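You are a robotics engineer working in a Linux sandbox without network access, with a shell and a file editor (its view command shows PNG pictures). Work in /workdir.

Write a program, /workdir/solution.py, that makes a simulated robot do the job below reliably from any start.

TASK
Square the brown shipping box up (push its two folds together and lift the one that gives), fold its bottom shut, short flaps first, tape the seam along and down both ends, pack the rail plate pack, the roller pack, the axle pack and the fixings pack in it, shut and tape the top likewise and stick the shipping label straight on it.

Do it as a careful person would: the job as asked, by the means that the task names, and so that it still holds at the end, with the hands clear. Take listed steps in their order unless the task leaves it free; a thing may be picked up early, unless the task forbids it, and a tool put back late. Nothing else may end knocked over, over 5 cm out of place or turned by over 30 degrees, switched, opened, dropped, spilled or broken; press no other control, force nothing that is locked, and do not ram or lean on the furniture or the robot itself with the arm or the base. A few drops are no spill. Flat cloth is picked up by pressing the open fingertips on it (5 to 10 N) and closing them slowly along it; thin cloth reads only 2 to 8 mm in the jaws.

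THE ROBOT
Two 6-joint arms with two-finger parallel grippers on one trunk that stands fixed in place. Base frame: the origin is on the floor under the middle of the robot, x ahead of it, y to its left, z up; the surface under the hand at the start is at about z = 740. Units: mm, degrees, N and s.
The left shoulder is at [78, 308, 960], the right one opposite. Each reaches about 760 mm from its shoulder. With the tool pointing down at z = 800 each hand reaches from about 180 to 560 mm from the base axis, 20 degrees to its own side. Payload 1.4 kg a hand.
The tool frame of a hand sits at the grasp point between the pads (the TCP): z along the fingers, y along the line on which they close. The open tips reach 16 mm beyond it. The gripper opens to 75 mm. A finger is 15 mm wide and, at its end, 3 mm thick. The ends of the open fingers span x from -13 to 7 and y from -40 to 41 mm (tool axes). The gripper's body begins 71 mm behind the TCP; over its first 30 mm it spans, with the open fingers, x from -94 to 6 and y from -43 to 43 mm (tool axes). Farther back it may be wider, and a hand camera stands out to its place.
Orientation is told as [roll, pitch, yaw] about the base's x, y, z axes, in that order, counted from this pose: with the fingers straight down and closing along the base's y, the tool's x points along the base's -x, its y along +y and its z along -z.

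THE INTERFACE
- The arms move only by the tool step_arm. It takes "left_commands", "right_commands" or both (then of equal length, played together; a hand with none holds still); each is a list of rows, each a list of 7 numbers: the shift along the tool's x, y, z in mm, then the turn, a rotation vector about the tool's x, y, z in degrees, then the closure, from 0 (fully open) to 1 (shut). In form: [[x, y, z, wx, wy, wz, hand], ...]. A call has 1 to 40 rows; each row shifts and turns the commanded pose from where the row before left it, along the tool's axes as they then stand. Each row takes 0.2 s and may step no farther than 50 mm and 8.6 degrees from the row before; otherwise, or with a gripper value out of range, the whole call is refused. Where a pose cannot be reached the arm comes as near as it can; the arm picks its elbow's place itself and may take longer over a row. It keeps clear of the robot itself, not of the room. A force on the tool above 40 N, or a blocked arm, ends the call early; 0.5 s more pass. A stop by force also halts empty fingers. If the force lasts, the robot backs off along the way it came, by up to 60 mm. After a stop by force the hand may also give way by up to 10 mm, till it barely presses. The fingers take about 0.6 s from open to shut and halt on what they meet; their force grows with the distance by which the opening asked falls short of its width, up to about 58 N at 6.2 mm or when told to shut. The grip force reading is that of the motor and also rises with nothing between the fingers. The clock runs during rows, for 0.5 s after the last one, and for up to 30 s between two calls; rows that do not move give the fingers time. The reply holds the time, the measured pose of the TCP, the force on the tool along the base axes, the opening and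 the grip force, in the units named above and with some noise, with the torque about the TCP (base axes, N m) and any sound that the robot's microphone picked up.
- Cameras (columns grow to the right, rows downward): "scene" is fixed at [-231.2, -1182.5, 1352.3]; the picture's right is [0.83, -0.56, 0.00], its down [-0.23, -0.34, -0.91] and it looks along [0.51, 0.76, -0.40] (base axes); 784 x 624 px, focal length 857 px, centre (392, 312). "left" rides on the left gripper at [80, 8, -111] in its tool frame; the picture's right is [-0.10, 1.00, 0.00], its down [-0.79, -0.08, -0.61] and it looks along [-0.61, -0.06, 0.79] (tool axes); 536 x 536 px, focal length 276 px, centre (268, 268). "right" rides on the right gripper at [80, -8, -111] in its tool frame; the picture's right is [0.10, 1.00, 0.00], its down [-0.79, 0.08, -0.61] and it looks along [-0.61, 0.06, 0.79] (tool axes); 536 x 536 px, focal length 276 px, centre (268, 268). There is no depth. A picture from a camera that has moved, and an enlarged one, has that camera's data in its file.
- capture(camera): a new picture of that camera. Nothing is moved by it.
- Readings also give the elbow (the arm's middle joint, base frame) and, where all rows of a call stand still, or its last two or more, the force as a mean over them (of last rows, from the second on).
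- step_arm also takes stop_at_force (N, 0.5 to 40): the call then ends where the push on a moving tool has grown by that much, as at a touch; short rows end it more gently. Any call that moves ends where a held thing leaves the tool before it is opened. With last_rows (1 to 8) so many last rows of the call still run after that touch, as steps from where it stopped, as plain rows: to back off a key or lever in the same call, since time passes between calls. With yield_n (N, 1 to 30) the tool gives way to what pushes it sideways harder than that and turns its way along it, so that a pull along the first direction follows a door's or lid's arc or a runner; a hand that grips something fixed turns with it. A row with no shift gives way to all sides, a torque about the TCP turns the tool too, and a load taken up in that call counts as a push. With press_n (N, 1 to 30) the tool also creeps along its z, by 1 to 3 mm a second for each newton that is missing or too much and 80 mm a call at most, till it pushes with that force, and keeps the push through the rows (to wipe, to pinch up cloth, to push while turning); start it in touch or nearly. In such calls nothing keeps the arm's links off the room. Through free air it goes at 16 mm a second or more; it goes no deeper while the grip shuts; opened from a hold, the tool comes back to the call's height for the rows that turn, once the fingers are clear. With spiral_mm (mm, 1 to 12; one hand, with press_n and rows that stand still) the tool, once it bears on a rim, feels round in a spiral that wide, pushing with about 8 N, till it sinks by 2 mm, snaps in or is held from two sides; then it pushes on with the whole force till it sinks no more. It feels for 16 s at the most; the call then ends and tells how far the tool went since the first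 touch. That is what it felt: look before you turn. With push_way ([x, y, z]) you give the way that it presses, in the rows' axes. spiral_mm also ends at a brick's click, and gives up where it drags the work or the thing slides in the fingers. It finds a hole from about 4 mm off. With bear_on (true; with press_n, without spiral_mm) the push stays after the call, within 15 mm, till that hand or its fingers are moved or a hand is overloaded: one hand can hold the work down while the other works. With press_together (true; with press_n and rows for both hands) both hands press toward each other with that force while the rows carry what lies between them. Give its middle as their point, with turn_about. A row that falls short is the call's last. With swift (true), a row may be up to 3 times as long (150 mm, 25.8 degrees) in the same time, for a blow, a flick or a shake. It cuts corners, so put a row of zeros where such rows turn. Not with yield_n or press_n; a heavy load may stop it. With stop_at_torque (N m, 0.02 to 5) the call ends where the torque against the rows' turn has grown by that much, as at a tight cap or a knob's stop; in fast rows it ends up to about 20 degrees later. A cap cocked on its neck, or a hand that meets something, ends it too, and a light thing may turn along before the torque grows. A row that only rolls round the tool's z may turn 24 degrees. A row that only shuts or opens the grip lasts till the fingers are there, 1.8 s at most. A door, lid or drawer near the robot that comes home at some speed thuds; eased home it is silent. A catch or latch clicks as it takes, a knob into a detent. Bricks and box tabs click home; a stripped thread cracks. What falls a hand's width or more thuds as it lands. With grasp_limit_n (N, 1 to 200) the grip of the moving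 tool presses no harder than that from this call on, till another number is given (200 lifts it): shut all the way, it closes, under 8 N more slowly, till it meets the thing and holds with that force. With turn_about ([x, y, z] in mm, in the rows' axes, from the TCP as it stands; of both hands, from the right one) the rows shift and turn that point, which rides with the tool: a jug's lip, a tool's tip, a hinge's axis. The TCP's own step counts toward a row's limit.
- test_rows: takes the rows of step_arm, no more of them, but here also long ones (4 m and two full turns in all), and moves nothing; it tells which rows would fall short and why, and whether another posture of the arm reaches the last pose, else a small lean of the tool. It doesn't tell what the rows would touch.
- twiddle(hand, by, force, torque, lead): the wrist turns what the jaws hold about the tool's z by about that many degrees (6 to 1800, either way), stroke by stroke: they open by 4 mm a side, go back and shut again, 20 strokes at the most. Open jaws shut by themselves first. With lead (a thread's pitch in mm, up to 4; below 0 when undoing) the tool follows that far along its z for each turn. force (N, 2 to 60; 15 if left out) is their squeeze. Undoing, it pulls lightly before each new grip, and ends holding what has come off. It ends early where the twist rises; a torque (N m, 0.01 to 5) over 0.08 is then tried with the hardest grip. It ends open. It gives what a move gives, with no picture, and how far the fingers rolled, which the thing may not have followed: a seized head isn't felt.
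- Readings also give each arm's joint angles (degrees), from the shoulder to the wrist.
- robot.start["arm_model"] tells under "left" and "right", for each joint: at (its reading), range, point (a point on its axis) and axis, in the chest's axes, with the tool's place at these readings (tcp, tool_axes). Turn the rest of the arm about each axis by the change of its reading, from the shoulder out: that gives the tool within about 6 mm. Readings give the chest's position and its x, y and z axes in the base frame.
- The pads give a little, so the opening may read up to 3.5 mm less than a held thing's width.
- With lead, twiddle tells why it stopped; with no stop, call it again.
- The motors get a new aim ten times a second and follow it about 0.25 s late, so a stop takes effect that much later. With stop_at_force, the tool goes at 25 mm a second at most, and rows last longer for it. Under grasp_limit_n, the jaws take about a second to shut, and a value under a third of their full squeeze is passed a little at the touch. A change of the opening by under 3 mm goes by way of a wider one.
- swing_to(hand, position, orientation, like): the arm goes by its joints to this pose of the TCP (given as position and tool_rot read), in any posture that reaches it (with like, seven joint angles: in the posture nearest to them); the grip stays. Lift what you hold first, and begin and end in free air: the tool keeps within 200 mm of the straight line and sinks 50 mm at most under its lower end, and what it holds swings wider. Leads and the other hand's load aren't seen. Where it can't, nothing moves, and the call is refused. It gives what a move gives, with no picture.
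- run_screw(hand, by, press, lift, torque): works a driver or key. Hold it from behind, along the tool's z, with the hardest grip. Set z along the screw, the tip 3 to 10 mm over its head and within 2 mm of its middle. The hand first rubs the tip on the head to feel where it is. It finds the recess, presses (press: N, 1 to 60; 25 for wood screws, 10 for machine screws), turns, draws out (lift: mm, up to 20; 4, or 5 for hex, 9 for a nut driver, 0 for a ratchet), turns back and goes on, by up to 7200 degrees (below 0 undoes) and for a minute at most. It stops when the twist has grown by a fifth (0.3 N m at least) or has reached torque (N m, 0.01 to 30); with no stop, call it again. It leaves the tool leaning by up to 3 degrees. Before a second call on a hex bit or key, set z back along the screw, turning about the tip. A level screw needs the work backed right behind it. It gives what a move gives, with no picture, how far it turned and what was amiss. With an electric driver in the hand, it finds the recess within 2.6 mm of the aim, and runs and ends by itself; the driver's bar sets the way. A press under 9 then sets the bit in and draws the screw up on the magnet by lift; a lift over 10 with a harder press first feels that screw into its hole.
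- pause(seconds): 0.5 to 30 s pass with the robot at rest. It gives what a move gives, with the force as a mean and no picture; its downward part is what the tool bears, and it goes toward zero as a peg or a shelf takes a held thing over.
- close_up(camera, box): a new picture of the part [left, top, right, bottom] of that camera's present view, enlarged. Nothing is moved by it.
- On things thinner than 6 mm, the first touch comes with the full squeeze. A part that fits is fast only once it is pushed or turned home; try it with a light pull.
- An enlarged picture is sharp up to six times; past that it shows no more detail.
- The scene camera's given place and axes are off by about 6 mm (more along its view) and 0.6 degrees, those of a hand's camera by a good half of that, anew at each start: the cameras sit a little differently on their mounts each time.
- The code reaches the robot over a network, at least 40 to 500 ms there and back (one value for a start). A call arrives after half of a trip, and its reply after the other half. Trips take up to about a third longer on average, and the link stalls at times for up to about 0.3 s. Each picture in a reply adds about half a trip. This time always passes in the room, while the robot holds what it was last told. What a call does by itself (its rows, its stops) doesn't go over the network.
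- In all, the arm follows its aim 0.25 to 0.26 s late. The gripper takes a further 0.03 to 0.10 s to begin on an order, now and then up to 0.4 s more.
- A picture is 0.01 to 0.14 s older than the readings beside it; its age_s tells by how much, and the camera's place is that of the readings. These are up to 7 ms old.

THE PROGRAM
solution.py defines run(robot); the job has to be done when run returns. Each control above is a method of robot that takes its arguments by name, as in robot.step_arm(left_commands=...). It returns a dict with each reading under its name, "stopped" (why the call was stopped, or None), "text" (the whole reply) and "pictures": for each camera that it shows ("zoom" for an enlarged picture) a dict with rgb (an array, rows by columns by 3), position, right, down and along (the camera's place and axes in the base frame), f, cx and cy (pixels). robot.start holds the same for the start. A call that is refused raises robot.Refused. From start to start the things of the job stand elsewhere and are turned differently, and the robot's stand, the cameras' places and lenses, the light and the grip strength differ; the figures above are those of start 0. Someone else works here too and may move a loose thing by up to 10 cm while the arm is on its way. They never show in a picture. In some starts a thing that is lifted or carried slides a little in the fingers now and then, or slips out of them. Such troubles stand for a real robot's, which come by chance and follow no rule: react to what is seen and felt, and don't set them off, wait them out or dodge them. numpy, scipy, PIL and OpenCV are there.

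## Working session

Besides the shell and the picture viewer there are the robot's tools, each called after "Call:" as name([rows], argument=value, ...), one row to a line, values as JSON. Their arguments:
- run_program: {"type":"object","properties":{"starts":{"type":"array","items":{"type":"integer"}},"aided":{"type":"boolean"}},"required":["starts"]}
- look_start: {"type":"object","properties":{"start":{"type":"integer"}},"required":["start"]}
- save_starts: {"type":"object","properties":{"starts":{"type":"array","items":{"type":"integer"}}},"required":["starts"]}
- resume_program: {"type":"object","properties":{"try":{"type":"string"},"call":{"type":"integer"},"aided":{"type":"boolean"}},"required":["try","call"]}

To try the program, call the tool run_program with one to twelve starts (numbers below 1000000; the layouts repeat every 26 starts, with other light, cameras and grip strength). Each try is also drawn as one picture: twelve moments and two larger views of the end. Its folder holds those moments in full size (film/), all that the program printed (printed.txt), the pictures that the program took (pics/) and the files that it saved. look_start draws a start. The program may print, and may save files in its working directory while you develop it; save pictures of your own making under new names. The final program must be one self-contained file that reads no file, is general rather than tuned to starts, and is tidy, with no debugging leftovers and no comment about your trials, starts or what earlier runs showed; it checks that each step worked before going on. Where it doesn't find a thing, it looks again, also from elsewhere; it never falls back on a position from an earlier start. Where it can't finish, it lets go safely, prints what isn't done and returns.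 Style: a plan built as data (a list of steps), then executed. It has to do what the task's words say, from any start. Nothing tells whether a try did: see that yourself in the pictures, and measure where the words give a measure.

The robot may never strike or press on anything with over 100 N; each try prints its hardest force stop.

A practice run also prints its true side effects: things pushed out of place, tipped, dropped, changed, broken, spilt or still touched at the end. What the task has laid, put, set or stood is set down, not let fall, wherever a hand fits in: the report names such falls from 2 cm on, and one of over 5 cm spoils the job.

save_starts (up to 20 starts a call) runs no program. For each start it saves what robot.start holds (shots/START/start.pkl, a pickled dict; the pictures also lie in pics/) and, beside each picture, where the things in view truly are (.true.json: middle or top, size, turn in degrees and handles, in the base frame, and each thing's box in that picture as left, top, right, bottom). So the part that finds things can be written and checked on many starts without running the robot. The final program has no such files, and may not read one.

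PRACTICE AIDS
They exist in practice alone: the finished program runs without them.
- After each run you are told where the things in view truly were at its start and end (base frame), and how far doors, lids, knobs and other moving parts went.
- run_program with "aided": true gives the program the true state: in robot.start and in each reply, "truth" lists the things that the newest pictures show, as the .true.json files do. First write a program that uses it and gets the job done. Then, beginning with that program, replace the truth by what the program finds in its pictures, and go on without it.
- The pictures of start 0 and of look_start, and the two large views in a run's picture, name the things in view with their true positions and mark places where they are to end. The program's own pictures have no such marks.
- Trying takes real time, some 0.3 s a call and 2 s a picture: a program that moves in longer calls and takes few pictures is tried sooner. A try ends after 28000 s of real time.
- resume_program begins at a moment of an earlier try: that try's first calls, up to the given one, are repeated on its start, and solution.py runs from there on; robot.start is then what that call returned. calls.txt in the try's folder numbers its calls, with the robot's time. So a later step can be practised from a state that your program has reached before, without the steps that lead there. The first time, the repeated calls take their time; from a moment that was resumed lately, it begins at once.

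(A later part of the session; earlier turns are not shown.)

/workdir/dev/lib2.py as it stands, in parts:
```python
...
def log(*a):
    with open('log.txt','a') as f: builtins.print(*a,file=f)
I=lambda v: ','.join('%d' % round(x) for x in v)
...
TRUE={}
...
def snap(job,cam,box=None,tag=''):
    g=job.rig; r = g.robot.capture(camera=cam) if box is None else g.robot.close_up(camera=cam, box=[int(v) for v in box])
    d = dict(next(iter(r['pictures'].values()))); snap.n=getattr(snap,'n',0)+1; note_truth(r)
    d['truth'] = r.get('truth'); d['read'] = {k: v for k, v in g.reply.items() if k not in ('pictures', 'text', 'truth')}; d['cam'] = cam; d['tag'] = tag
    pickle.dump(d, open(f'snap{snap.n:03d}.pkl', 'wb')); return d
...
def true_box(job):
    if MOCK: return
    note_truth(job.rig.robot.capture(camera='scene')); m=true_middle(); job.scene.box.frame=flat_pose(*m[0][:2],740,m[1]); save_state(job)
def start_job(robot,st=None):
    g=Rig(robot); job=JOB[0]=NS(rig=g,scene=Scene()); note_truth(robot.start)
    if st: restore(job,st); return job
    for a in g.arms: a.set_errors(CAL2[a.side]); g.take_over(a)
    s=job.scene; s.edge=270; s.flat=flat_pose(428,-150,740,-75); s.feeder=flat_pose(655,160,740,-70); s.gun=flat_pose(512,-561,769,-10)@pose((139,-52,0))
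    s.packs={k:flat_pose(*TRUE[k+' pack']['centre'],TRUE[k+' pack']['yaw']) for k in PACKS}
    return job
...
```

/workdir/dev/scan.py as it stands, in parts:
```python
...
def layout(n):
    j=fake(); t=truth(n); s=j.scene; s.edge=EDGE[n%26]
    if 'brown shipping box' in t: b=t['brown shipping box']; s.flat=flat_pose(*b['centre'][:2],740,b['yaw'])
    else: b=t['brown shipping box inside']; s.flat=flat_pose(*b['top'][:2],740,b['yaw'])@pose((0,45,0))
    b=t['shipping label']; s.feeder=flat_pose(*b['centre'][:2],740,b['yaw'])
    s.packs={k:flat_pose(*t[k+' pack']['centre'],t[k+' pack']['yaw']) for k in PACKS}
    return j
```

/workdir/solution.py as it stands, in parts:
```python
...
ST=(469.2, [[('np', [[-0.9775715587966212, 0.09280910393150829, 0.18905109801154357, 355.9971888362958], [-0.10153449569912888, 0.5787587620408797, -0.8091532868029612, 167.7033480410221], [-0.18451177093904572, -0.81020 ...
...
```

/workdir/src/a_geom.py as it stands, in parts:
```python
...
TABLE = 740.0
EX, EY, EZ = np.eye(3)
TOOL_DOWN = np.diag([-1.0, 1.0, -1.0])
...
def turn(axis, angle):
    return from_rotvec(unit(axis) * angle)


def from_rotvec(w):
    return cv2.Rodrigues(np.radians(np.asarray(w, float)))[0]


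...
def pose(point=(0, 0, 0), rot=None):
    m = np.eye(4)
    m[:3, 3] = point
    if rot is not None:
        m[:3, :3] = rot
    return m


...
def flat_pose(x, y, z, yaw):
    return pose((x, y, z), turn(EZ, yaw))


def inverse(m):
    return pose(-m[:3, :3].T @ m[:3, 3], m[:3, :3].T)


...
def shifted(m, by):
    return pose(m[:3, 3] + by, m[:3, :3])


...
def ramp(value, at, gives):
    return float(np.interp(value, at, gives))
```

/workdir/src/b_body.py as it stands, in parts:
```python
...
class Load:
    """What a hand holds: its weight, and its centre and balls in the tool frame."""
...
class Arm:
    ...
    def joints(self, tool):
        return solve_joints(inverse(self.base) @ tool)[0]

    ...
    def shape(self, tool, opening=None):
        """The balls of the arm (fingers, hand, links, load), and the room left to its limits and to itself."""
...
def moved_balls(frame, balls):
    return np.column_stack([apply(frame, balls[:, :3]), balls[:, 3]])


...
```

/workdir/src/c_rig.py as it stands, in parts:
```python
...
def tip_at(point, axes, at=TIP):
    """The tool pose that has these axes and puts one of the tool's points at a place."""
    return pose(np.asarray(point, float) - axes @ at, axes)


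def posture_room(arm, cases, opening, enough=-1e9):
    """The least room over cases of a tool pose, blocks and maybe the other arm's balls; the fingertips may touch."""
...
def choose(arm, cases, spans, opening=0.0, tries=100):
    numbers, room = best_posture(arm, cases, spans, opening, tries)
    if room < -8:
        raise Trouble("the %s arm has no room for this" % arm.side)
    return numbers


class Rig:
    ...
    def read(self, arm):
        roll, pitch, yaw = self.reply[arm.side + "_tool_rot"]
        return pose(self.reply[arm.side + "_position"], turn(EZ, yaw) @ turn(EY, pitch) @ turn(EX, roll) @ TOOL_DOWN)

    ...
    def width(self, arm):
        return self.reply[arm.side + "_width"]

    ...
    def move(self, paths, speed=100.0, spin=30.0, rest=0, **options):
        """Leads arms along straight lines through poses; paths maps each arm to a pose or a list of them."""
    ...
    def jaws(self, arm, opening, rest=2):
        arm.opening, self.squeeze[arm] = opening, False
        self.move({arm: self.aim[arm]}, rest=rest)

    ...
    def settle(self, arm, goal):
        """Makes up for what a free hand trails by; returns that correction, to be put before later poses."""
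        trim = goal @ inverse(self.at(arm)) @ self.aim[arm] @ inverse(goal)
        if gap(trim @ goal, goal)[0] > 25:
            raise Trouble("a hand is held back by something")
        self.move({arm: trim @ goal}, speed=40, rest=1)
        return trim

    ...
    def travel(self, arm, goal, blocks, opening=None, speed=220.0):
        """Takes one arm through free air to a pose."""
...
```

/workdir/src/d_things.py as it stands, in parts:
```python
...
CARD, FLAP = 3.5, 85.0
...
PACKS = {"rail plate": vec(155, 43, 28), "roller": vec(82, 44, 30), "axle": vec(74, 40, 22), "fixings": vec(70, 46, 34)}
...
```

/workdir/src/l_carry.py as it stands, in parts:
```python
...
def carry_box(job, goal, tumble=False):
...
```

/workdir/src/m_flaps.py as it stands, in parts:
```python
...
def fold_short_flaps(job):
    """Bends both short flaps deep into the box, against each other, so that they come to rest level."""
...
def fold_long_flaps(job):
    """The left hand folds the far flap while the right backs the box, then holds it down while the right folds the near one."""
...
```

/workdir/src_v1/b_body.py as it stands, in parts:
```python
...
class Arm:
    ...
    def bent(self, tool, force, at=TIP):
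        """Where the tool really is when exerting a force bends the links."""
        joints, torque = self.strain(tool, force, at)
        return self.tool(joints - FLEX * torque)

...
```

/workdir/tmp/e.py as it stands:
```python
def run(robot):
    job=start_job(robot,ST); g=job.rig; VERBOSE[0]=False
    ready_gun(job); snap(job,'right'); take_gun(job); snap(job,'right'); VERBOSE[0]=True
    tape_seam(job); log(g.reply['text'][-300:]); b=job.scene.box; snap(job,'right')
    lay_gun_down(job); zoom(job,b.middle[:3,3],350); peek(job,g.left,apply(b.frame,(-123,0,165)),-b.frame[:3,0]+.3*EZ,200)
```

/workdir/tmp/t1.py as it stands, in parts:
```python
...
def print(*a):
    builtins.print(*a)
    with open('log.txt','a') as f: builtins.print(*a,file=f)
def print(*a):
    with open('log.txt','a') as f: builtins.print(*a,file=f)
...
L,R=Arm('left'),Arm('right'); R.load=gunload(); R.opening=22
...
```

```bash
cd /workdir; cat src/n_tape.py src/o_packs.py; cat dev/lib2.py dev/exp.sh dev/show.sh dev/mock.py dev/scan.py dev/truth.py dev/st.sh
```

```text
# ---------------------------------------------------------------- taping
# Upright, the gun can be worked only with the hand's camera toward its nose; so that the hand can take it that way round,
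# it is first turned on the table with the other grip.

TURNING_GRIP = pose((-200, 36, 0), tool_axes((sin(25), 0, -cos(25)), EY))
WORKING_GRIP = pose((-190, 36, 0), tool_axes((sin(10), 0, -cos(10)), -EY))
ROLLER, TAPE_LEG = 12.0, 60.0


def gun_load(grip):
    return Load(4.5, apply(inverse(grip), (-115, 45, 0)), moved_balls(inverse(grip), GUN_BALLS))


def turn_gun(job, goal):
    rig, scene, right = job.rig, job.scene, job.rig.right
    rig.travel(right, scene.gun @ TURNING_GRIP @ pose(-70 * EZ), scene.blocks(), 70)
    rig.move({right: scene.gun @ TURNING_GRIP}, rest=1)
    rig.grip(right, 200)
    rig.move({right: goal @ TURNING_GRIP}, rest=2)
    rig.jaws(right, 70)
    rig.move({right: goal @ TURNING_GRIP @ pose(-80 * EZ)})
    scene.gun = goal


def ready_gun(job):
    job.scene.gun_home = job.scene.gun
    turn_gun(job, flat_pose(425, -535, TABLE + GUN_HEIGHT, 40) @ pose(-WORKING_GRIP[:3, 3]))


def take_gun(job):
    rig, scene, right = job.rig, job.scene, job.rig.right
    tool = scene.gun @ WORKING_GRIP
    rig.travel(right, tool @ pose(-90 * EZ), scene.blocks(), 70)
    rig.move({right: tool}, rest=1)
    rig.grip(right, 200)
    right.load = gun_load(WORKING_GRIP)
    rig.move({right: shifted(tool, 110 * EZ)}, rest=1)


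def lay_gun_down(job):
    rig, scene, right = job.rig, job.scene, job.rig.right
    tool = scene.gun @ WORKING_GRIP
    rig.travel(right, shifted(tool, 90 * EZ), scene.blocks("gun"))
    rig.move({right: tool}, speed=60, rest=1)
    right.load = Load()
    rig.move({right: tool}, rest=1)
    rig.jaws(right, 70)
    rig.move({right: tool @ pose(-90 * EZ)})


class Stroke:
    """Leads the gun's roller along the seam's plane and keeps it straight."""

    def __init__(self, job, grip):
        self.rig, self.box, self.grip, self.trim = job.rig, job.scene.box, grip, np.zeros(4)

    def tool(self, along, height, tilt):
        nose, blade = -EZ * cos(tilt) - EX * sin(tilt), EX * cos(tilt) - EZ * sin(tilt)
        axes = from_rotvec(self.trim[1:]) @ np.column_stack([nose, blade, np.cross(nose, blade)])
        return self.box.frame @ pose((along, self.trim[0], height), axes) @ self.grip

    def roll(self, *stages, also=()):
        """Each stage is a place along the box, a height, a tilt, and the force along the box and upward; tells where the roller is."""
        right, path = self.rig.right, []
        for along, height, tilt, push, lift in stages:
            path.append(right.pressing(self.tool(along, height, tilt), self.box.frame[:3, :3] @ (push, 0, lift), inverse(self.grip)[:3, 3]))
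        self.rig.move({right: path, **dict(also)}, speed=50, spin=20, rest=1)
        asked, got = (inverse(self.box.frame) @ tool @ inverse(self.grip) for tool in (self.tool(*stages[-1][:3]), self.rig.at(right)))
        askew = to_rotvec(from_rotvec(-self.trim[1:]) @ asked[:3, :3] @ got[:3, :3].T)
        self.trim = np.clip(self.trim * (0.6, 0.85, 0.85, 0.85) + 0.6 * vec(-got[1, 3], *askew), -10, 10)
        return got[:3, 3]


def hold_seam(job):
    """The open left fingers press both long flaps down."""
    rig, box, left = job.rig, job.scene.box, job.rig.left

    def over(height):
        return box.frame @ tip_at((-60, 0, box.top + height), pointing(28, 0, -90))

    rig.travel(left, over(75), job.scene.blocks("gun"), 70)
    trim = rig.settle(left, over(75))
    rig.move({left: trim @ over(42)})
    left.opening = 44
    rig.move({left: left.pressing(trim @ over(0), -15 * EZ)}, rest=2)


def tape_seam(job):
    """Rolls the tape up the right end wall, along the seam and down the left end wall, and cuts it there."""
    rig, scene, box = job.rig, job.scene, job.scene.box
    left, right = rig.arms
    stroke = Stroke(job, WORKING_GRIP)
    wall, top, low = END_WALL + ROLLER, box.top + ROLLER, box.top - TAPE_LEG

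    def tilt(along):
        return ramp(-along, (-130, -15, 125), (10, 5, -54))

    def pinning(height, along, across, *lean):
        return box.frame @ touching(vec(along, across, box.top + height), EZ, pointing(*lean))

    leaving = [(-wall, low, -54), (-wall - 50, low, -40), (-wall - 50, top + 25, -40)]
    rest = [(along, top, tilt(along)) for along in (25, -20, -70, -120)] + leaving
    swept = np.vstack([right.shape(stroke.tool(*stage))[0] for stage in rest])
    blocks = scene.blocks("box", "gun") + box.blocks(far=90, near=90)
    pin = choose(left, lambda *pin: [(pinning(height, *pin), blocks, swept) for height in (0, 25)],
                 [(-90, -40, 40), (50, 68, 76), (0, 30, 50), (-48, -30, 0), (-120, -30, 120)], tries=200)
    hold_seam(job)
    rig.travel(right, stroke.tool(wall + 45, low + 10, 10), blocks)
    stroke.roll((wall + 15, low, 10, 0, 0))
    stroke.roll((wall + 10, low, 10, 0, 0))
    stroke.roll((wall, low, 10, -5, 0))
    for height in (-42, -17, -5, 1, 7, 13, 19):
        if stroke.roll((wall, top + height, 10, -5, 0))[2] > top - 5:
            break
    else:
        raise Trouble("the roller does not climb the box's edge")
    if stroke.roll((108, top, 10, 0, 0), (108, top, 10, 0, -7))[2] < top - 8:
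        raise Trouble("the roller has missed the top of the box")
    for along in (85, 55, 25):
        stroke.roll((along, top, tilt(along), 0, -7))
    box.upper.update(far=90.0, near=90.0)
    rig.move({left: [rig.at(left), shifted(rig.at(left), 30 * EZ)]})
    rig.travel(left, pinning(25, *pin), blocks, 0)
    rig.move({left: [pinning(0, *pin), left.pressing(pinning(0, *pin), -12 * EZ)]}, speed=70)
    for along in (-10, -45, -80, -110, -128):
        stroke.roll((along, top, tilt(along), 0, -7))
    for along in (-140, -148, -156, -164):
        if stroke.roll((along, top - 8, -54, 0, -3))[2] < top - 9:
            break
    else:
        raise Trouble("the roller does not get over the box's far end")
    stroke.roll((-wall, top - 22, -54, 0, 0))
    bracing = {left: left.pressing(pinning(0, *pin), -16 * EZ - 2.5 * box.frame[:3, 0])}
    for height in (top - 22, top - 48, low - 5):
        stroke.roll((-wall, height, -54, 4.5, 0), also=bracing)
    rig.move({right: [stroke.tool(*stage) for stage in leaving], left: left.pressing(pinning(0, *pin), -12 * EZ)})
    rig.move({left: [pinning(0, *pin), pinning(25, *pin)]})


# ---------------------------------------------------------------- the packs
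# They go into the middle of the box in two stacks, where they leave the short flaps room to be bent.

STACKS = {"rail plate": (27, None), "roller": (-27, None), "axle": (-27, "roller"), "fixings": (27, "rail plate")}


def pack_grip(name, flip, tilt, lean=0.0):
    """The tool's pose, in a pack's frame, when it holds the pack across its width."""
    return tip_at((8 - PACKS[name][2] / 2) * EZ, turn(EZ, 180 * flip) @ turn(EX, lean) @ turn(EY, -tilt) @ TOOL_DOWN)


def put_in_box(job, name):
    rig, scene, box, left = job.rig, job.scene, job.scene.box, job.rig.left
    across, under = STACKS[name]
    size = PACKS[name]
    place = box.frame @ pose((0, across, 2 * CARD + size[2] / 2 + (PACKS[under][2] if under else 0)))
    rise = box.top + FLAP + 25 - (place[2, 3] - TABLE - size[2] / 2)
    blocks = scene.blocks(name)

    def lowering(share, tilt, lean_x, lean_y):
        lean = from_rotvec(vec(-lean_y, lean_x, 0) * ramp(share, (0.3, 1), (0, 1)))
        return place @ pose((0, -across * ramp(share, (0, 0.5), (0, 0.6)), share * rise), lean) @ pack_grip(name, 0, tilt)

    posture = choose(left, lambda *posture: [(lowering(share, *posture), blocks) for share in (0, 1, 0.3, 0.65)],
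                     [(-6, 0, 10), (-25, 0, 5), (-20, 0, 5)], size[1] + 12)
    grips = [scene.packs[name] @ pack_grip(name, flip, posture[0]) for flip in (0, 1)]
    tool = max(grips, key=lambda tool: posture_room(left, [(tool, blocks), (shifted(tool, 60 * EZ), blocks)], 70))
    rig.travel(left, shifted(tool, 60 * EZ), scene.blocks(), 70)
    rig.move({left: tool}, rest=1)
    rig.grip(left, 30)
    del scene.packs[name]
    grip = pack_grip(name, 0, posture[0])
    left.load = Load(0, (0, 0, 0), moved_balls(inverse(grip), np.array([(x * (size[0] - 40) / 2, 0, 0, 26) for x in (-1, 0, 1)])))
    rig.move({left: shifted(tool, 60 * EZ)}, rest=1)
    rig.travel(left, lowering(1, *posture), blocks)
    rig.move({left: [lowering(share, *posture) for share in (0.8, 0.6)]}, rest=1)
    trim = rig.settle(left, lowering(0.6, *posture))
    rig.move({left: [trim @ lowering(share, *posture) for share in (0.3, 0.1, -0.02)]}, speed=60, rest=1)
    left.load = Load()
    rig.move({left: lowering(0, *posture)})
    rig.jaws(left, size[1] + 12)
    rig.move({left: [lowering(share, *posture) for share in (0.15, 0.3, 0.6, 0.8, 1)]})
    scene.packed[name] = place


# ---- dev harness
import pickle, time, builtins, sys, base64, zlib
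from types import SimpleNamespace as NS
np.set_printoptions(precision=1, suppress=True, linewidth=170)
MOCK='mock' in sys.argv[0] if sys.argv else False
def log(*a):
    with open('log.txt','a') as f: builtins.print(*a,file=f)
I=lambda v: ','.join('%d' % round(x) for x in v)
def things(t):
    if isinstance(t, dict): t = t.get('things', t)
    return {x['name'].replace('brown shipping box ', ''): x for x in t or []}
TRUE={}
def note_truth(r):
    t=things(r.get('truth'))
    if t: TRUE.update(t); TRUE['fresh']=set(t)
def true_state():
    t=TRUE; g=lambda k: '%d'%t[k]['now'] if 'now' in t.get(k,()) else '?'
    w=g('left wall') if g('left wall')!='?' else g('right wall')
    fl=lambda e: '/'.join(g('%s %s flap'%(k,e)) for k in ('left','right','back','front'))
    m=true_middle()
    return 'W%s b%s t%s '%(w,fl('bottom'),fl('top'))+(I([*m[0],m[1]]) if m else '')
def true_middle():
    t=TRUE; fr=t.get('fresh',())
    for a,b in (('left wall','right wall'),('brown shipping box','back wall'),('inside',None)):
        if a in fr and b in fr:
            yaw=t['brown shipping box']['yaw'] if 'brown shipping box' in fr else heading(np.subtract(t['right wall']['centre'],t['left wall']['centre']))
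            return (np.add(t[a]['centre'],t[b]['centre'])/2,wrap(yaw+80,180)-80)
def snap(job,cam,box=None,tag=''):
    g=job.rig; r = g.robot.capture(camera=cam) if box is None else g.robot.close_up(camera=cam, box=[int(v) for v in box])
    d = dict(next(iter(r['pictures'].values()))); snap.n=getattr(snap,'n',0)+1; note_truth(r)
    d['truth'] = r.get('truth'); d['read'] = {k: v for k, v in g.reply.items() if k not in ('pictures', 'text', 'truth')}; d['cam'] = cam; d['tag'] = tag
    pickle.dump(d, open(f'snap{snap.n:03d}.pkl', 'wb')); return d
def zoom(job, point, size, cam='scene', tag=''):
    g=job.rig
    if cam!='scene' or not hasattr(zoom,'sc'):
        p=next(iter(g.robot.capture(camera=cam)['pictures'].values()))
        if cam=='scene': zoom.sc=p
    else: p=zoom.sc
    H,W=p['rgb'].shape[:2]; c = np.array([p['right'], p['down'], p['along']]) @ (np.asarray(point) - p['position'])
    u, v = c[:2] / c[2] * p['f'] + [p['cx'], p['cy']]; h = size / 2 / c[2] * p['f']; w = h * W / H
    return snap(job,cam, [max(0,u - w), max(0,v - h), min(W,u + w), min(H,v + h)], tag)
CAL2={'left':vec(-1.02,0.56,0.16,1.48,2.05,1.00,12.88,0.03,4.05,0.36,-1.12,-0.00,0.18,-0.61,-6.71,-0.37,-0.28,-0.11),'right':vec(-0.51,-0.40,0.18,-7.46,0.53,1.04,-23.76,-0.66,4.20,0.08,-0.36,-0.00,-2.26,-0.47,2.15,0.12,-0.24,-0.02),}
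T0=time.time(); VERBOSE=[True]; JOB=[None]; HOOKS=[]
def plain(o):
    if isinstance(o,np.ndarray): return ('np',o.tolist())
    if isinstance(o,(Box,Scene,Load)): return (type(o).__name__,plain(o.__dict__))
    if isinstance(o,dict): return {k:plain(v) for k,v in o.items()}
    if isinstance(o,(list,tuple)): return [plain(v) for v in o]
    return o.item() if isinstance(o,np.generic) else o
def unplain(o):
    if isinstance(o,tuple):
        if o[0]=='np': return np.array(o[1])
        x=object.__new__(globals()[o[0]]); x.__dict__.update(unplain(o[1])); return x
    if isinstance(o,dict): return {k:unplain(v) for k,v in o.items()}
    return [unplain(v) for v in o] if isinstance(o,list) else o
def save_state(job):
    g=job.rig
    with open('rigstate.txt','a') as f: builtins.print(repr((g.reply['time'],plain([[g.command[A],g.aim[A],g.squeeze[A],A.opening,A.load,A.errors] for A in g.arms]),plain(job.scene))),file=f)
def restore(job,st):
    g=job.rig; job.scene.__dict__.update(unplain(st[2]).__dict__)
    for A,(c,a,s,o,l,e) in zip(g.arms,unplain(st[1])):
        g.command[A],g.aim[A],g.squeeze[A],A.opening,A.load=c,a,s,o,l; A.set_errors(e); l.balls=l.balls.reshape(-1,4)
        if MOCK: g.robot.T[A.side]=g.command[A]
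    if MOCK: g.reply=g.robot.report()
_move=Rig.move
def _logged(g,paths,*a,**k):
    f=sys._getframe(1); tag=f.f_code.co_name[:9]
    try: _move(g,paths,*a,**k)
    finally:
        note_truth(g.reply); job=JOB[0]
        if job:
            save_state(job)
            if VERBOSE[0] and tag not in ('travel',) and not MOCK:
                s=job.scene; F=s.box.frame if s.box is not None else s.flat if s.flat is not None else np.eye(4)
                snd=[l for l in g.reply['text'].splitlines() if 'sound' in l.lower() or 'heard' in l.lower()]
                full=true_state().split(); st=' '.join(w for w in full if w not in getattr(_logged,'st',())); same=not st; _logged.st=full
                log('%.0f(%.0f)'%(g.reply['time'],time.time()-T0),tag,*['%s %s F%s'%(A.side[0].upper(),I(apply(inverse(F),g.tip(A) if A.load.weight<4.4 else (g.at(A)@inverse(WORKING_GRIP))[:3,3])),I(F[:3,:3].T@g.force(A))) for A in paths],'' if same else '| '+st,*snd)
            for h in HOOKS: h(job,tag)
Rig.move=_logged
_best=best_posture
def best_posture(arm,*a,**k):
    p,r=_best(arm,*a,**k)
    if VERBOSE[0]: log('  best',arm.side,round(r),I(p))
    return p,r
def true_box(job):
    if MOCK: return
    note_truth(job.rig.robot.capture(camera='scene')); m=true_middle(); job.scene.box.frame=flat_pose(*m[0][:2],740,m[1]); save_state(job)
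def start_job(robot,st=None):
    g=Rig(robot); job=JOB[0]=NS(rig=g,scene=Scene()); note_truth(robot.start)
    if st: restore(job,st); return job
    for a in g.arms: a.set_errors(CAL2[a.side]); g.take_over(a)
    s=job.scene; s.edge=270; s.flat=flat_pose(428,-150,740,-75); s.feeder=flat_pose(655,160,740,-70); s.gun=flat_pose(512,-561,769,-10)@pose((139,-52,0))
    s.packs={k:flat_pose(*TRUE[k+' pack']['centre'],TRUE[k+' pack']['yaw']) for k in PACKS}
    return job
def park(job,A): job.rig.travel(A,pose((330,-330*A.outward-60,980),turn(EY,-20)@TOOL_DOWN),job.scene.blocks())
def shift_pack(job,name,x,y,yaw):
    g=job.rig; A=g.left; P=job.scene.packs[name]; D=lambda P,z: pose((*P[:2,3],z),turn(EZ,wrap(heading(P[:3,0]),180))@TOOL_DOWN); Q=flat_pose(x,y,P[2,3],yaw)
    g.travel(A,D(P,830),job.scene.blocks(),75); g.move({A:D(P,763)}); g.grip(A,15); g.move({A:D(P,830)},rest=2); g.move({A:[D(Q,830),D(Q,764)]}); g.jaws(A,75); g.move({A:D(Q,840)}); job.scene.packs[name]=Q

def view_pose(job,A,point,normal,dist=300):
    g=job.rig; B=g.other(A); others=B.shape(g.at(B))[0]; bl=job.scene.blocks()
    MT=pose((80,-8*A.outward,-111),np.column_stack([(.1*A.outward,1,0),(-.79,.08*A.outward,-.61),(-.61,.06*A.outward,.79)]))
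    rng=np.random.default_rng(1); top=(-1e9,None)
    for i in range(1500):
        d=unit(normal+rng.normal(0,.5,3)); c=point+d*dist*rng.uniform(.8,1.5)
        R=tool_axes(-d,rng.normal(size=3))@turn(EX,-rng.uniform(18,30))@turn(EY,rng.uniform(-22,22)); T=pose(c,R)@np.linalg.inv(MT); u,_,v=np.linalg.svd(T[:3,:3]); T[:3,:3]=u@v
        sc=min(30,posture_room(A,[(T,bl,others)],A.opening))+25*(d@normal)
        if sc>top[0]: top=(sc,T)
    return top[1]
def peek(job,A,point,normal,size):
    job.rig.travel(A,view_pose(job,A,point,unit(normal)),job.scene.blocks()); zoom(job,point,size,A.side)
#!/bin/bash
# usage: dev/exp.sh [TRY CALL] < experiment code   (defines ST when resuming)
cd /workdir; cat > dev/cur_exp.py; ( cat src/[a-y]_*.py dev/lib2.py; [ -n "$1" ] && dev/st.sh $1 $2; cat dev/cur_exp.py ) > solution.py; python3 dev/mock.py
#!/bin/bash
# usage: dev/show.sh COLS W  : log of the last run + montage of its pictures in tmp/m1.png
cd /workdir; d=$(ls -d runs/* | tail -1); echo $d; grep -A12 Traceback $d/printed.txt; cat $d/log.txt | sed 's/[A-Z][bt]=0 //g; s/\.0\b//g; s/  */ /g; s/\[ /[/g' | cut -c1-${3:-150}
python3 - $d ${1:-3} ${2:-400} <<'PY'
import sys,glob,pickle; sys.path.insert(0,'/workdir/dev')
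from montage import montage
ps=[pickle.load(open(f,'rb')) for f in sorted(glob.glob(sys.argv[1]+'/snap*.pkl'))]
if ps: montage([p['rgb'][...,::-1].copy() for p in ps],'/workdir/tmp/m1.png',int(sys.argv[2]),int(sys.argv[3]),['%d %s'%(i+1,p['tag']) for i,p in enumerate(ps)])
PY
import sys, pickle, json, os
sys.path.insert(0,'/workdir')
import solution as S, numpy as np
from scipy.spatial.transform import Rotation
_p=S.Arm.pressing
def pressing(a,tool,*x,**k):
    T=_p(a,tool,*x,**k); v=a.shape(T)[1]
    if v<0: pressing.bad.append((a.side,round(v),a.joints(T).round()))
    return tool
pressing.bad=[]; S.Arm.pressing=pressing; S.Arm.against_load=lambda a,t,g:t
_b=S.best_posture
def bp(*a,**k):
    S.Arm.pressing=_p
    try: return _b(*a,**k)
    finally: S.Arm.pressing=pressing
S.best_posture=bp
class Mock:
    class Refused(Exception): pass
    def __init__(s,n):
        s.start=pickle.load(open(f'/workdir/shots/{n}/start.pkl','rb'))
        th={}
        for c in ('scene','left','right'):
            for t in json.load(open(f'/workdir/shots/{n}/pics/000_{c}.true.json'))['things']: th[t['name']]=t
        s.start['truth']=list(th.values()); s.r=dict(s.start); s.n=0
        s.r['text']=''; s.r['stopped']=None; s.T={}; s.A={k:S.Arm(k) for k in S.SIDES}
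        for k in S.SIDES:
            r,p,y=s.r[k+'_tool_rot']; s.T[k]=S.pose(s.r[k+'_position'],S.turn(S.EZ,y)@S.turn(S.EY,p)@S.turn(S.EX,r)@S.TOOL_DOWN)
    def step_arm(s,left_commands=None,right_commands=None,**kw):
        s.n+=1; worst={}
        for i in range(len(left_commands or right_commands)):
            for k,rows in (('left',left_commands),('right',right_commands)):
                if rows: r=rows[i]; s.T[k]=s.T[k]@S.pose(r[:3],S.from_rotvec(r[3:6])); s.r[k+'_width']=75*(1-r[6])
            sh={k:s.A[k].shape(s.T[k],s.r[k+'_width']) for k in S.SIDES}
            for k,v in (('left',sh['left'][1]),('right',sh['right'][1]),('arms',S.between(sh['left'][0],sh['right'][0]))):
                if v<min(0,worst.get(k,(9,))[0]): worst[k]=(round(v),i,s.A[k].joints(s.T[k]).round() if k in s.A else '')
        if worst or pressing.bad: S.log('!! call',s.n,sys._getframe(3).f_code.co_name,worst,sorted(pressing.bad,key=lambda b:b[1])[:1]); pressing.bad.clear()
        return s.report()
    def report(s):
        for k in S.SIDES:
            s.r[k+'_position']=list(s.T[k][:3,3]); s.r[k+'_tool_rot']=list(Rotation.from_matrix(s.T[k][:3,:3]@S.TOOL_DOWN).as_euler('xyz',degrees=True))
        return dict(s.r)
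    def pause(s,**k): return dict(s.r)
    def capture(s,camera,**k): return dict(s.r,pictures={camera:s.start['pictures'][camera]})
    close_up=capture
os.makedirs('/tmp/mock',exist_ok=True); os.chdir('/tmp/mock'); open('log.txt','w').close(); open('rigstate.txt','w').close()
import warnings; warnings.simplefilter('ignore')
try: S.run(Mock(int(os.environ.get('S',2))))
except Exception:
    import traceback; print(''.join(l for l in traceback.format_exc().splitlines(True) if '^^' not in l)[-400:])
finally: print(''.join(l for l in open('log.txt') if '!!' in l or 'best' in l) or 'reach ok')
import sys,glob,time; sys.path.insert(0,'/workdir/dev')
exec(''.join(open(f).read() for f in sorted(glob.glob('/workdir/src/*.py'))))
from truth import *
np.set_printoptions(precision=1,suppress=True,linewidth=170)
from types import SimpleNamespace as NS
def fake():
    l,r=Arm('left'),Arm('right'); return NS(rig=NS(arms=(l,r),left=l,right=r),scene=Scene())
def layout(n):
    j=fake(); t=truth(n); s=j.scene; s.edge=EDGE[n%26]
    if 'brown shipping box' in t: b=t['brown shipping box']; s.flat=flat_pose(*b['centre'][:2],740,b['yaw'])
    else: b=t['brown shipping box inside']; s.flat=flat_pose(*b['top'][:2],740,b['yaw'])@pose((0,45,0))
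    b=t['shipping label']; s.feeder=flat_pose(*b['centre'][:2],740,b['yaw'])
    s.packs={k:flat_pose(*t[k+' pack']['centre'],t[k+' pack']['yaw']) for k in PACKS}
    return j
import json, pickle, numpy as np
EDGE=[246,255,270,208,185,215,323,223,196,262,204,350,200,300,312,370,273,330,177,300,280,300,246,170,262,204]
def truth(n):
    th={}
    for c in ('scene','left','right'):
        for t in json.load(open(f'/workdir/shots/{n}/pics/000_{c}.true.json'))['things']: th[t['name']]=t
    return th
def start(n): return pickle.load(open(f'/workdir/shots/{n}/start.pkl','rb'))
#!/bin/bash
# usage: dev/st.sh TRY CALL -> prints "ST=(...)" the rig state at that call (for restore(g,ST))
python3 - $1 $2 <<'P'
import sys
d='/workdir/runs/'+sys.argv[1]; t=[float(l.split()[1]) for l in open(d+'/calls.txt') if l.split()[0]==sys.argv[2]][0]
print('ST='+[l for l in open(d+'/rigstate.txt') if eval(l)[0]<=t+.11][-1])
P
```

```bash
cd /workdir; cat dev/cur_exp.py; ls runs/050_start2 runs/050_start2/film; cat dev/vis.py; cat dev/cal.py
```

```text
def run(robot):
    job=start_job(robot,ST); rig=g=job.rig; left,right=g.arms
    for n in PACKS:
        put_in_box(job,n); snap(job,'left'); log([(k[:4],I(TRUE[k+' pack']['centre']),TRUE[k+' pack']['yaw'],TRUE[k+' pack']['tilt']) for k in job.scene.packed])
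    true_box(job); fold_short_flaps(job); true_box(job)
    carry_box(job,flat_pose(385,-150,740,-57)); true_box(job)
    fold_long_flaps(job); true_box(job)
runs/050_start2:
calls.txt
film
film.png
log.txt
pics
printed.txt
rigstate.txt
snap001.pkl
snap002.pkl
solution.py

runs/050_start2/film:
00_339s.png
01_358s.png
02_382s.png
03_389s.png
04_409s.png
05_424s.png
06_424s.png
07_442s.png
08_467s.png
09_469s.png
10_469s.png
11_469s.png
import sys, pickle, json, glob
sys.path.insert(0,'/workdir/src_old'); sys.path.insert(0,'/workdir/dev')
from a_geom import *
from montage import montage
np.set_printoptions(precision=2,suppress=True,linewidth=170)
def things(t):
    if isinstance(t, dict): t = t.get('things', t)
    return {x['name'].replace('brown shipping box ', ''): x for x in t or []}
def campose(p):
    R=np.column_stack([p['right'],p['down'],p['along']]); u,s,v=np.linalg.svd(R)
    return pose(p['position'],u@v)
def proj(p,P,T=None):
    c=apply(inverse(campose(p) if T is None else T),P)
    return c[...,:2]/c[...,2:]*p['f']+[p['cx']-.5,p['cy']-.5]
def back(p,uv,z,T=None):
    T=campose(p) if T is None else T
    uv=np.atleast_2d(np.array(uv,float))
    d=np.column_stack([(uv[:,0]+.5-p['cx'])/p['f'],(uv[:,1]+.5-p['cy'])/p['f'],np.ones(len(uv))])@T[:3,:3].T
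    return T[:3,3]+d*((z-T[2,3])/d[:,2:])
def loadpic(path):
    d=json.load(open(path.replace('.png','.json'))); d['rgb']=cv2.imread(path)[...,::-1].copy(); return d
def ortho(p,F,xr,yr,s=1.0,T=None):
    xs=np.arange(xr[0],xr[1],1/s); ys=np.arange(yr[1],yr[0],-1/s)
    X,Y=np.meshgrid(xs,ys); P=apply(F,np.stack([X,Y,0*X],-1))
    uv=proj(p,P,T).astype(np.float32)
    return cv2.remap(np.ascontiguousarray(p['rgb'][...,::-1]),uv[...,0],uv[...,1],cv2.INTER_CUBIC)
def grid(im,xr,yr,s,step=20):
    for x in range(int(np.ceil(xr[0]/step))*step,int(xr[1]),step):
        for y in range(int(np.ceil(yr[0]/step))*step,int(yr[1]),step):
            cv2.drawMarker(im,(int(round((x-xr[0])*s)),int(round((yr[1]-y)*s))),(255,255,0),cv2.MARKER_CROSS,4)
        cv2.putText(im,str(x),(int((x-xr[0])*s)-8,12),0,.35,(0,255,255),1)
    for y in range(int(np.ceil(yr[0]/step))*step,int(yr[1]),step): cv2.putText(im,str(y),(0,int((yr[1]-y)*s)+4),0,.35,(0,255,255),1)
    return im
def truth_of(n):
    th={}
    for c in ('scene','left','right'): th.update(things(json.load(open(f'/workdir/shots/{n}/pics/000_{c}.true.json'))))
    return th
def flat_of(th):
    if 'brown shipping box' in th:
        b=th['brown shipping box']; return flat_pose(*b['centre'][:2],740,b['yaw'])
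    b=th['inside']; return flat_pose(*b['top'][:2],740,b['yaw'])@pose((0,45,0))
exec(open('/workdir/src_old/b_body.py').read())
PARK={'left':D(200,520,1000,45),'right':D(200,-520,1000,-45)}
def samples(side,C,n,rng):
    out=[]; k=1 if side=='left' else -1; oth='right' if k==1 else 'left'; ob=arm_balls(oth,PARK[oth],75)[:2]
    bl=STAND_BLOCKS+[block(np.eye(4),(130,-1500,0),(1500,1500,830)),block(np.eye(4),(C[0]+170,-1500,0),(1500,1500,1300))]
    def ok(T):
        c,r,s=arm_balls(side,T,0); return s>8 and np.min(block_distances(c,bl)-r)>25 and between_arms((c,r),ob)>40
    prev=solve_arm(side,PARK[side])[0]
    while len(out)<n:
        R=pointing(0,0,0); R=turn(EZ,-90)@pointing(rng.uniform(-65,65),rng.uniform(-15,80),rng.uniform(-130,130))
        T=pose((rng.uniform(200,520),rng.uniform(-450,300),rng.uniform(860,1080)),R)
        c=apply(inverse(T),C)-vec(80,0,-111); dep=c@vec(-.61,0,.79); u=c[1]/dep; v=c@vec(-.79,0,-.61)/dep
        if dep<150 or abs(u)>.6 or not -.6<v<-.1 or not ok(T): continue
        q=solve_arm(side,T)[0]
        if all(ok(arm_frames(side,prev+(q-prev)*t)[0]) for t in np.linspace(.1,.9,7)): out.append(T); prev=q
    return out
def run(robot):
    g=Rig(robot); th=things(robot.start['truth']); rng=np.random.default_rng(1)
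    C=vec(*th['back wall']['centre'])+(0,80,0)
    swing(g,**PARK,lg=1,rg=1); g.snap('scene'); zoom(g,C,400); g.snap('left'); g.snap('right')
    for s in SIDES:
        for T in samples(s,C,22,rng):
            swing(g,**{s:T},rest=3,speed=240); d=g.snap(s,tag=s); d['aim']=g.aim[s]; pickle.dump(d,open(f'snap{g.n:03d}.pkl','wb'))
        q=solve_arm(s,g.aim[s])[0]; q[1]-=15
        swing(g,**{s:[arm_frames(s,q)[0],PARK[s]]})
```

View /workdir/start0/pics/000_scene.png

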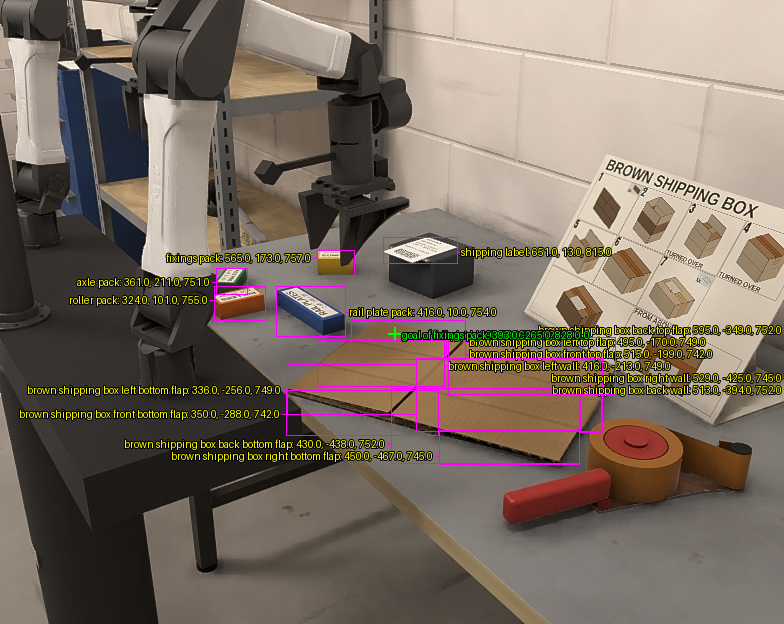

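```bash
cd /workdir; cat > src/o_packs.py <<'E'
# ---------------------------------------------------------------- the packs
# They go into the middle of the box in two stacks, where they leave the short flaps room to be bent.

STACKS = {"rail plate": (27, None), "roller": (-27, None), "axle": (-27, "roller"), "fixings": (27, "rail plate")}


def pack_grip(name, flip, tilt, shift=0.0):
    """The tool's pose, in a pack's frame, when it holds the pack across its width."""
    return pose(rot=turn(EZ, 180 * flip)) @ tip_at((shift, 0, 8 - PACKS[name][2] / 2), turn(EY, -tilt) @ TOOL_DOWN)


def put_in_box(job, name):
    rig, scene, box, left = job.rig, job.scene, job.scene.box, job.rig.left
    across, under = STACKS[name]
    size = PACKS[name]
    place = box.frame @ pose((0, across, 2 * CARD + size[2] / 2 + (PACKS[under][2] if under else 0)))
    rise = box.top + FLAP + 25 - (place[2, 3] - TABLE - size[2] / 2)
    blocks = scene.blocks(name)

    def lowering(share, tilt, shift, lean, lean_x, lean_y):
        high = ramp(share, (0.3, 1), (0, 1))
        axes = from_rotvec((lean + high * (lean_y - lean), high * lean_x, 0))
        return place @ pose((0, -across * ramp(share, (0, 0.5), (0, 0.6)), share * rise), axes) @ pack_grip(name, 0, tilt, shift)

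    posture = choose(left, lambda *posture: [(lowering(share, *posture), blocks) for share in (0, 1, 0.3, 0.65)],
                     [(0, 10, 18), (-5, 5, 22), (-10, 0, 10), (-25, 0, 10), (-10, 0, 25)], size[1] + 12)
    grips = [scene.packs[name] @ pack_grip(name, flip, *posture[:2]) for flip in (0, 1)]
    tool = max(grips, key=lambda tool: posture_room(left, [(tool, blocks), (shifted(tool, 60 * EZ), blocks)], 70))
    rig.travel(left, shifted(tool, 60 * EZ), scene.blocks(), 70)
    rig.move({left: tool}, rest=1)
    rig.grip(left, 30)
    del scene.packs[name]
    grip = pack_grip(name, 0, *posture[:2])
    left.load = Load(0, (0, 0, 0), moved_balls(inverse(grip), np.array([(x * (size[0] - 40) / 2, 0, 0, 26) for x in (-1, 0, 1)])))
    rig.move({left: shifted(tool, 60 * EZ)}, rest=1)
    rig.travel(left, lowering(1, *posture), blocks)
    rig.move({left: [lowering(share, *posture) for share in (0.8, 0.6)]}, rest=1)
    trim = rig.settle(left, lowering(0.6, *posture))
    rig.move({left: [trim @ lowering(share, *posture) for share in (0.3, 0.1, -0.02)]}, speed=60, rest=1)
    left.load = Load()
    rig.move({left: lowering(0, *posture)})
    rig.jaws(left, size[1] + 12)
    rig.move({left: [lowering(share, *posture) for share in (0.15, 0.3, 0.6, 0.8, 1)]})
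    scene.packed[name] = place


E
cp dev/cur_exp.py tmp/e.py; time dev/exp.sh 050_start2 171 < tmp/e.py
```

```text
(TRUE[k+' pack']['centre']),TRUE[k+' pack']['yaw'],TRUE[k+' pack']['tilt']) for k in job.scene.packed])
  File "/workdir/solution.py", line 1031, in put_in_box
    rig.travel(left, shifted(tool, 60 * EZ), scene.blocks(), 70)
  File "/workdir/solution.py", line 490, in travel
    raise Trouble("there is no free way for the %s arm" % arm.side)
solution.Trouble: there is no free way for the left arm

  best left 6 10,19,10,-2,4
  best left 4 11,20,0,4,5

real	0m1.581s
user	0m1.454s
sys	0m0.114s
```

```bash
cd /workdir; cat > tmp/t.py <<'E'
exec(open('/workdir/dev/scan.py').read())
j=layout(2); L=j.rig.left
for P in (flat_pose(500,298,755,90),flat_pose(500,298,755,0),flat_pose(502,164,751,88),flat_pose(419,299,757,63)):
  for flip in (0,1):
    T=P@pack_grip('roller',flip,11,20)
    print(P[:2,3],flip,L.joints(T),L.shape(T)[1],L.shape(shifted(T,60*EZ))[1])
E
python3 tmp/t.py; grep -a -o "'roller': ('np', [^)]*)" runs/050_start2/rigstate.txt | tail -1 | cut -c1-300
```

```text
[500. 298.] 0 [  3.3  49.2  83.8  46.3  11.  -86.6] 31.368928495211463 31.368928495211463
[500. 298.] 1 [ -3.8  49.2  83.8  46.2 -11.   86.1] 31.89741367807973 31.579588068945846
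[500. 298.] 0 [-0.2 52.1 78.6 38.3  0.  -0.2] 40.15093472291707 34.86142940050081
[500. 298.] 1 [ -0.3  46.8  88.8  55.4  -0.1 179.7] -61.72735751405315 -61.72735751405315
[502. 164.] 0 [ -13.8   53.7   76.3   52.3   10.8 -102. ] 16.01149981077039 16.01149981077039
[502. 164.] 1 [-20.3  55.2  73.3  48.  -10.4  71.4] 34.07324808956466 29.105866180815525
[419. 299.] 0 [  3.6  35.5 108.8  30.    9.5 -58.9] 57.999435304226225 46.379245726068504
[419. 299.] 1 [ -4.2  33.5 112.3  38.5 -10.1 113.2] 4.815870578212241 4.815870578212241
'roller': ('np', [[0.9455185755993168, -0.3255681544571567, 0.0, 397.0], [0.3255681544571567, 0.9455185755993168, 0.0, 161.0], [0.0, 0.0, 1.0, 755.0], [0.0, 0.0, 0.0, 1.0]])
```

```bash
cd /workdir; python3 - <<'E'
import pickle,glob
for f in sorted(glob.glob('runs/04[5-9]_start2/snap*.pkl')+glob.glob('runs/050_start2/snap*.pkl'))[-6:]:
    d=pickle.load(open(f,'rb')); t=d['truth']; t=t.get('things',t) if isinstance(t,dict) else t
    print(f,[(x['name'][:4],x['centre'],x['yaw']) for x in t or [] if 'pack' in x['name']])
E
dev/st.sh 050_start2 171 | grep -o "'packs'.*" | cut -c1-900
```

```text
runs/048_start2/snap002.pkl [('rail', [318.0, 286.0, 754.0], 90.0)]
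runs/048_start2/snap003.pkl [('rail', [318.0, 286.0, 754.0], 90.0)]
runs/048_start2/snap004.pkl [('rail', [318.0, 286.0, 754.0], 90.0)]
runs/048_start2/snap005.pkl [('rail', [318.0, 286.0, 754.0], 90.0), ('axle', [502.0, 164.0, 751.0], 88.0)]
runs/050_start2/snap001.pkl [('rail', [318.0, 286.0, 754.0], 90.0), ('roll', [500.0, 298.0, 755.0], 1.0), ('axle', [502.0, 164.0, 751.0], 88.0)]
runs/050_start2/snap002.pkl [('rail', [318.0, 286.0, 754.0], 90.0), ('roll', [500.0, 298.0, 755.0], 1.0), ('axle', [502.0, 164.0, 751.0], 88.0)]
'packs': {'rail plate': ('np', [[6.123233995736766e-17, 1.0, 0.0, 325.0], [-1.0, 6.123233995736766e-17, 0.0, 290.0], [0.0, 0.0, 1.0, 754.0], [0.0, 0.0, 0.0, 1.0]]), 'roller': ('np', [[0.9455185755993168, -0.3255681544571567, 0.0, 397.0], [0.3255681544571567, 0.9455185755993168, 0.0, 161.0], [0.0, 0.0, 1.0, 755.0], [0.0, 0.0, 0.0, 1.0]]), 'axle': ('np', [[0.03489949670250108, -0.9993908270190958, 0.0, 502.0], [0.9993908270190958, 0.03489949670250108, 0.0, 164.0], [0.0, 0.0, 1.0, 751.0], [0.0, 0.0, 0.0, 1.0]]), 'fixings': ('np', [[0.4539904997395468, -0.8910065241883678, 0.0, 419.0], [0.8910065241883678, 0.4539904997395468, 0.0, 299.0], [0.0, 0.0, 1.0, 757.0], [0.0, 0.0, 0.0, 1.0]])}, 'packed': {}}))
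```

```bash
cd /workdir; dev/exp.sh 050_start2 171 <<'E'
def run(robot):
    job=start_job(robot,ST); rig=g=job.rig; left,right=g.arms
    job.scene.packs={'rail plate':flat_pose(318,286,754,90),'roller':flat_pose(500,298,755,1),'axle':flat_pose(502,164,751,88),'fixings':flat_pose(419,299,757,63)}
    for n in PACKS:
        put_in_box(job,n); snap(job,'left'); log([(k[:4],I(TRUE[k+' pack']['centre']),TRUE[k+' pack']['yaw'],TRUE[k+' pack']['tilt']) for k in job.scene.packed])
    true_box(job); fold_short_flaps(job); true_box(job)
    carry_box(job,flat_pose(385,-150,740,-57)); true_box(job)
    fold_long_flaps(job); true_box(job)
E
```

```text
  best left 6 10,19,10,-2,4
  best left 4 11,20,0,4,5
  best left 13 8,22,-6,-4,0
  best left 16 5,18,9,-4,6
  best left 24 50,29,2,88,-4
  best right 24 49,29,2,88,-1
  best left 30 50,13,10
  best right 28 68,74
  best left 29 31,-3,-48,31,12,-9
  best right 16 -35,61,-90
  best right 19 -4,49,-106,26,16,13
```

Call:
resume_program(try="050_start2", call=171, aided=true)

```text
start 2: the program crashed; ended at 722 s after 96 calls; force stops 0; side effects: order back is still touched; order front top is still touched; picture: runs/051_start2/film.png
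truly, at the start (base frame, mm): brown shipping box middle [428.0, -150.0, 742.0], turned -75.0 degrees; rail plate pack middle [421.0, 72.0, 754.0], turned 174.0 degrees; brown shipping box inside top [385.0, -162.0, 828.0], turned -75.0 degrees; roller pack middle [397.0, 161.0, 755.0], turned 19.0 degrees; axle pack middle [502.0, 164.0, 751.0], turned 88.0 degrees; fixings pack middle [419.0, 299.0, 757.0], turned 63.0 degrees; shipping label middle [655.0, 160.0, 815.0], turned -70.0 degrees; brown shipping box left bottom flap middle [332.0, -140.0, 749.0], turned to 0.0 degrees (shut 90.0, open 0.0); brown shipping box front bottom flap middle [338.0, -175.0, 742.0], turned to 0.0 degrees (shut 90.0, open 0.0); brown shipping box left wall middle [419.0, -116.0, 749.0], turned to 2.0 degrees (shut 90.0, open 0.0); brown shipping box left top flap middle [506.0, -93.0, 749.0], turned to 0.0 degrees (shut 90.0, open 0.0); brown shipping box front top flap middle [519.0, -126.0, 742.0], turned to 0.0 degrees (shut 90.0, open 0.0); brown shipping box back bottom flap middle [382.0, -339.0, 752.0], turned to 0.0 degrees (shut 90.0, open 0.0); brown shipping box back wall middle [473.0, -314.0, 752.0], turned to 178.0 degrees (shut 90.0, open 0.0); brown shipping box right bottom flap middle [395.0, -372.0, 745.0], turned to -0.0 degrees (shut 90.0, open 0.0); brown shipping box right wall middle [482.0, -348.0, 745.0], turned to 2.0 degrees (shut 90.0, open 0.0)
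truly, at the end (base frame, mm): brown shipping box middle [456.0, -103.0, 792.0], turned -59.0 degrees; rail plate pack middle [410.0, -146.0, 761.0], turned -58.0 degrees; brown shipping box inside top [382.0, -148.0, 748.0], turned -59.0 degrees; roller pack middle [361.0, -167.0, 762.0], turned -60.0 degrees; axle pack middle [358.0, -173.0, 788.0], turned -61.0 degrees; fixings pack middle [409.0, -148.0, 792.0], turned -59.0 degrees; brown shipping box front top flap middle [449.0, -107.0, 886.0], turned to 10.4 degrees (shut 90.0, open 0.0); brown shipping box back top flap middle [310.0, -197.0, 886.0], turned to 0.4 degrees (shut 90.0, open 0.0); brown shipping box back wall middle [310.0, -198.0, 792.0], turned to 91.7 degrees (shut 90.0, open 0.0); brown shipping box back bottom flap middle [347.0, -175.0, 742.0], turned to 90.0 degrees (shut 90.0, open 0.0); brown shipping box right top flap middle [425.0, -221.0, 855.0], turned to 67.8 degrees (shut 90.0, open 0.0); brown shipping box left bottom flap middle [343.0, -83.0, 745.0], turned to 89.7 degrees (shut 90.0, open 0.0); brown shipping box right bottom flap middle [423.0, -218.0, 745.0], turned to 89.7 degrees (shut 90.0, open 0.0); brown shipping box right wall middle [446.0, -255.0, 792.0], turned to 88.3 degrees (shut 90.0, open 0.0); brown shipping box front bottom flap middle [419.0, -126.0, 742.0], turned to 90.0 degrees (shut 90.0, open 0.0); red tape gun middle [473.0, -479.0, 769.0], turned 39.0 degrees
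truly, parts that move: brown shipping box left bottom flap turns from 90 (shut) to 0 (open) degrees: 0 at the start, 0 to 92.8 on the way, 89.7 at the end; brown shipping box front bottom flap turns from 90 (shut) to 0 (open) degrees: 0 at the start, 0 to 90.3 on the way, 90 at the end; brown shipping box left wall turns from 90 (shut) to 0 (open) degrees: 2 at the start, 2 to 87.8 on the way, 87.8 at the end; brown shipping box left top flap turns from 90 (shut) to 0 (open) degrees: 0 at the start, 0 to 137.2 on the way, 83.2 at the end; brown shipping box front top flap turns from 90 (shut) to 0 (open) degrees: 0 at the start, 0 to 10.4 on the way, 10.4 at the end; brown shipping box back bottom flap turns from 90 (shut) to 0 (open) degrees: 0 at the start, 0 to 90.3 on the way, 90 at the end; brown shipping box back wall turns from 90 (shut) to 0 (open) degrees: 178 at the start, 91.6 to 178 on the way, 91.7 at the end; brown shipping box right bottom flap turns from 90 (shut) to 0 (open) degrees: -0 at the start, -0 to 93.4 on the way, 89.7 at the end
Traceback (most recent call last):
  File "solution.py", line 1169, in run
    fold_long_flaps(job); true_box(job)
    ~~~~~~~~~~~~~~~^^^^^
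  File "solution.py", line 853, in fold_long_flaps
    push_long_flap(job, left, "far", far, lambda force: right.pressing(backing(0, *lean), force))
    ~~~~~~~~~~~~~~^^^^^^^^^^^^^^^^^^^^^^^^^^^^^^^^^^^^^^^^^^^^^^^^^^^^^^^^^^^^^^^^^^^^^^^^^^^^^^^
  File "solution.py", line 832, in push_long_flap
    raise Trouble("the %s flap does not fold" % name)
<run_path>.Trouble: the far flap does not fold
```

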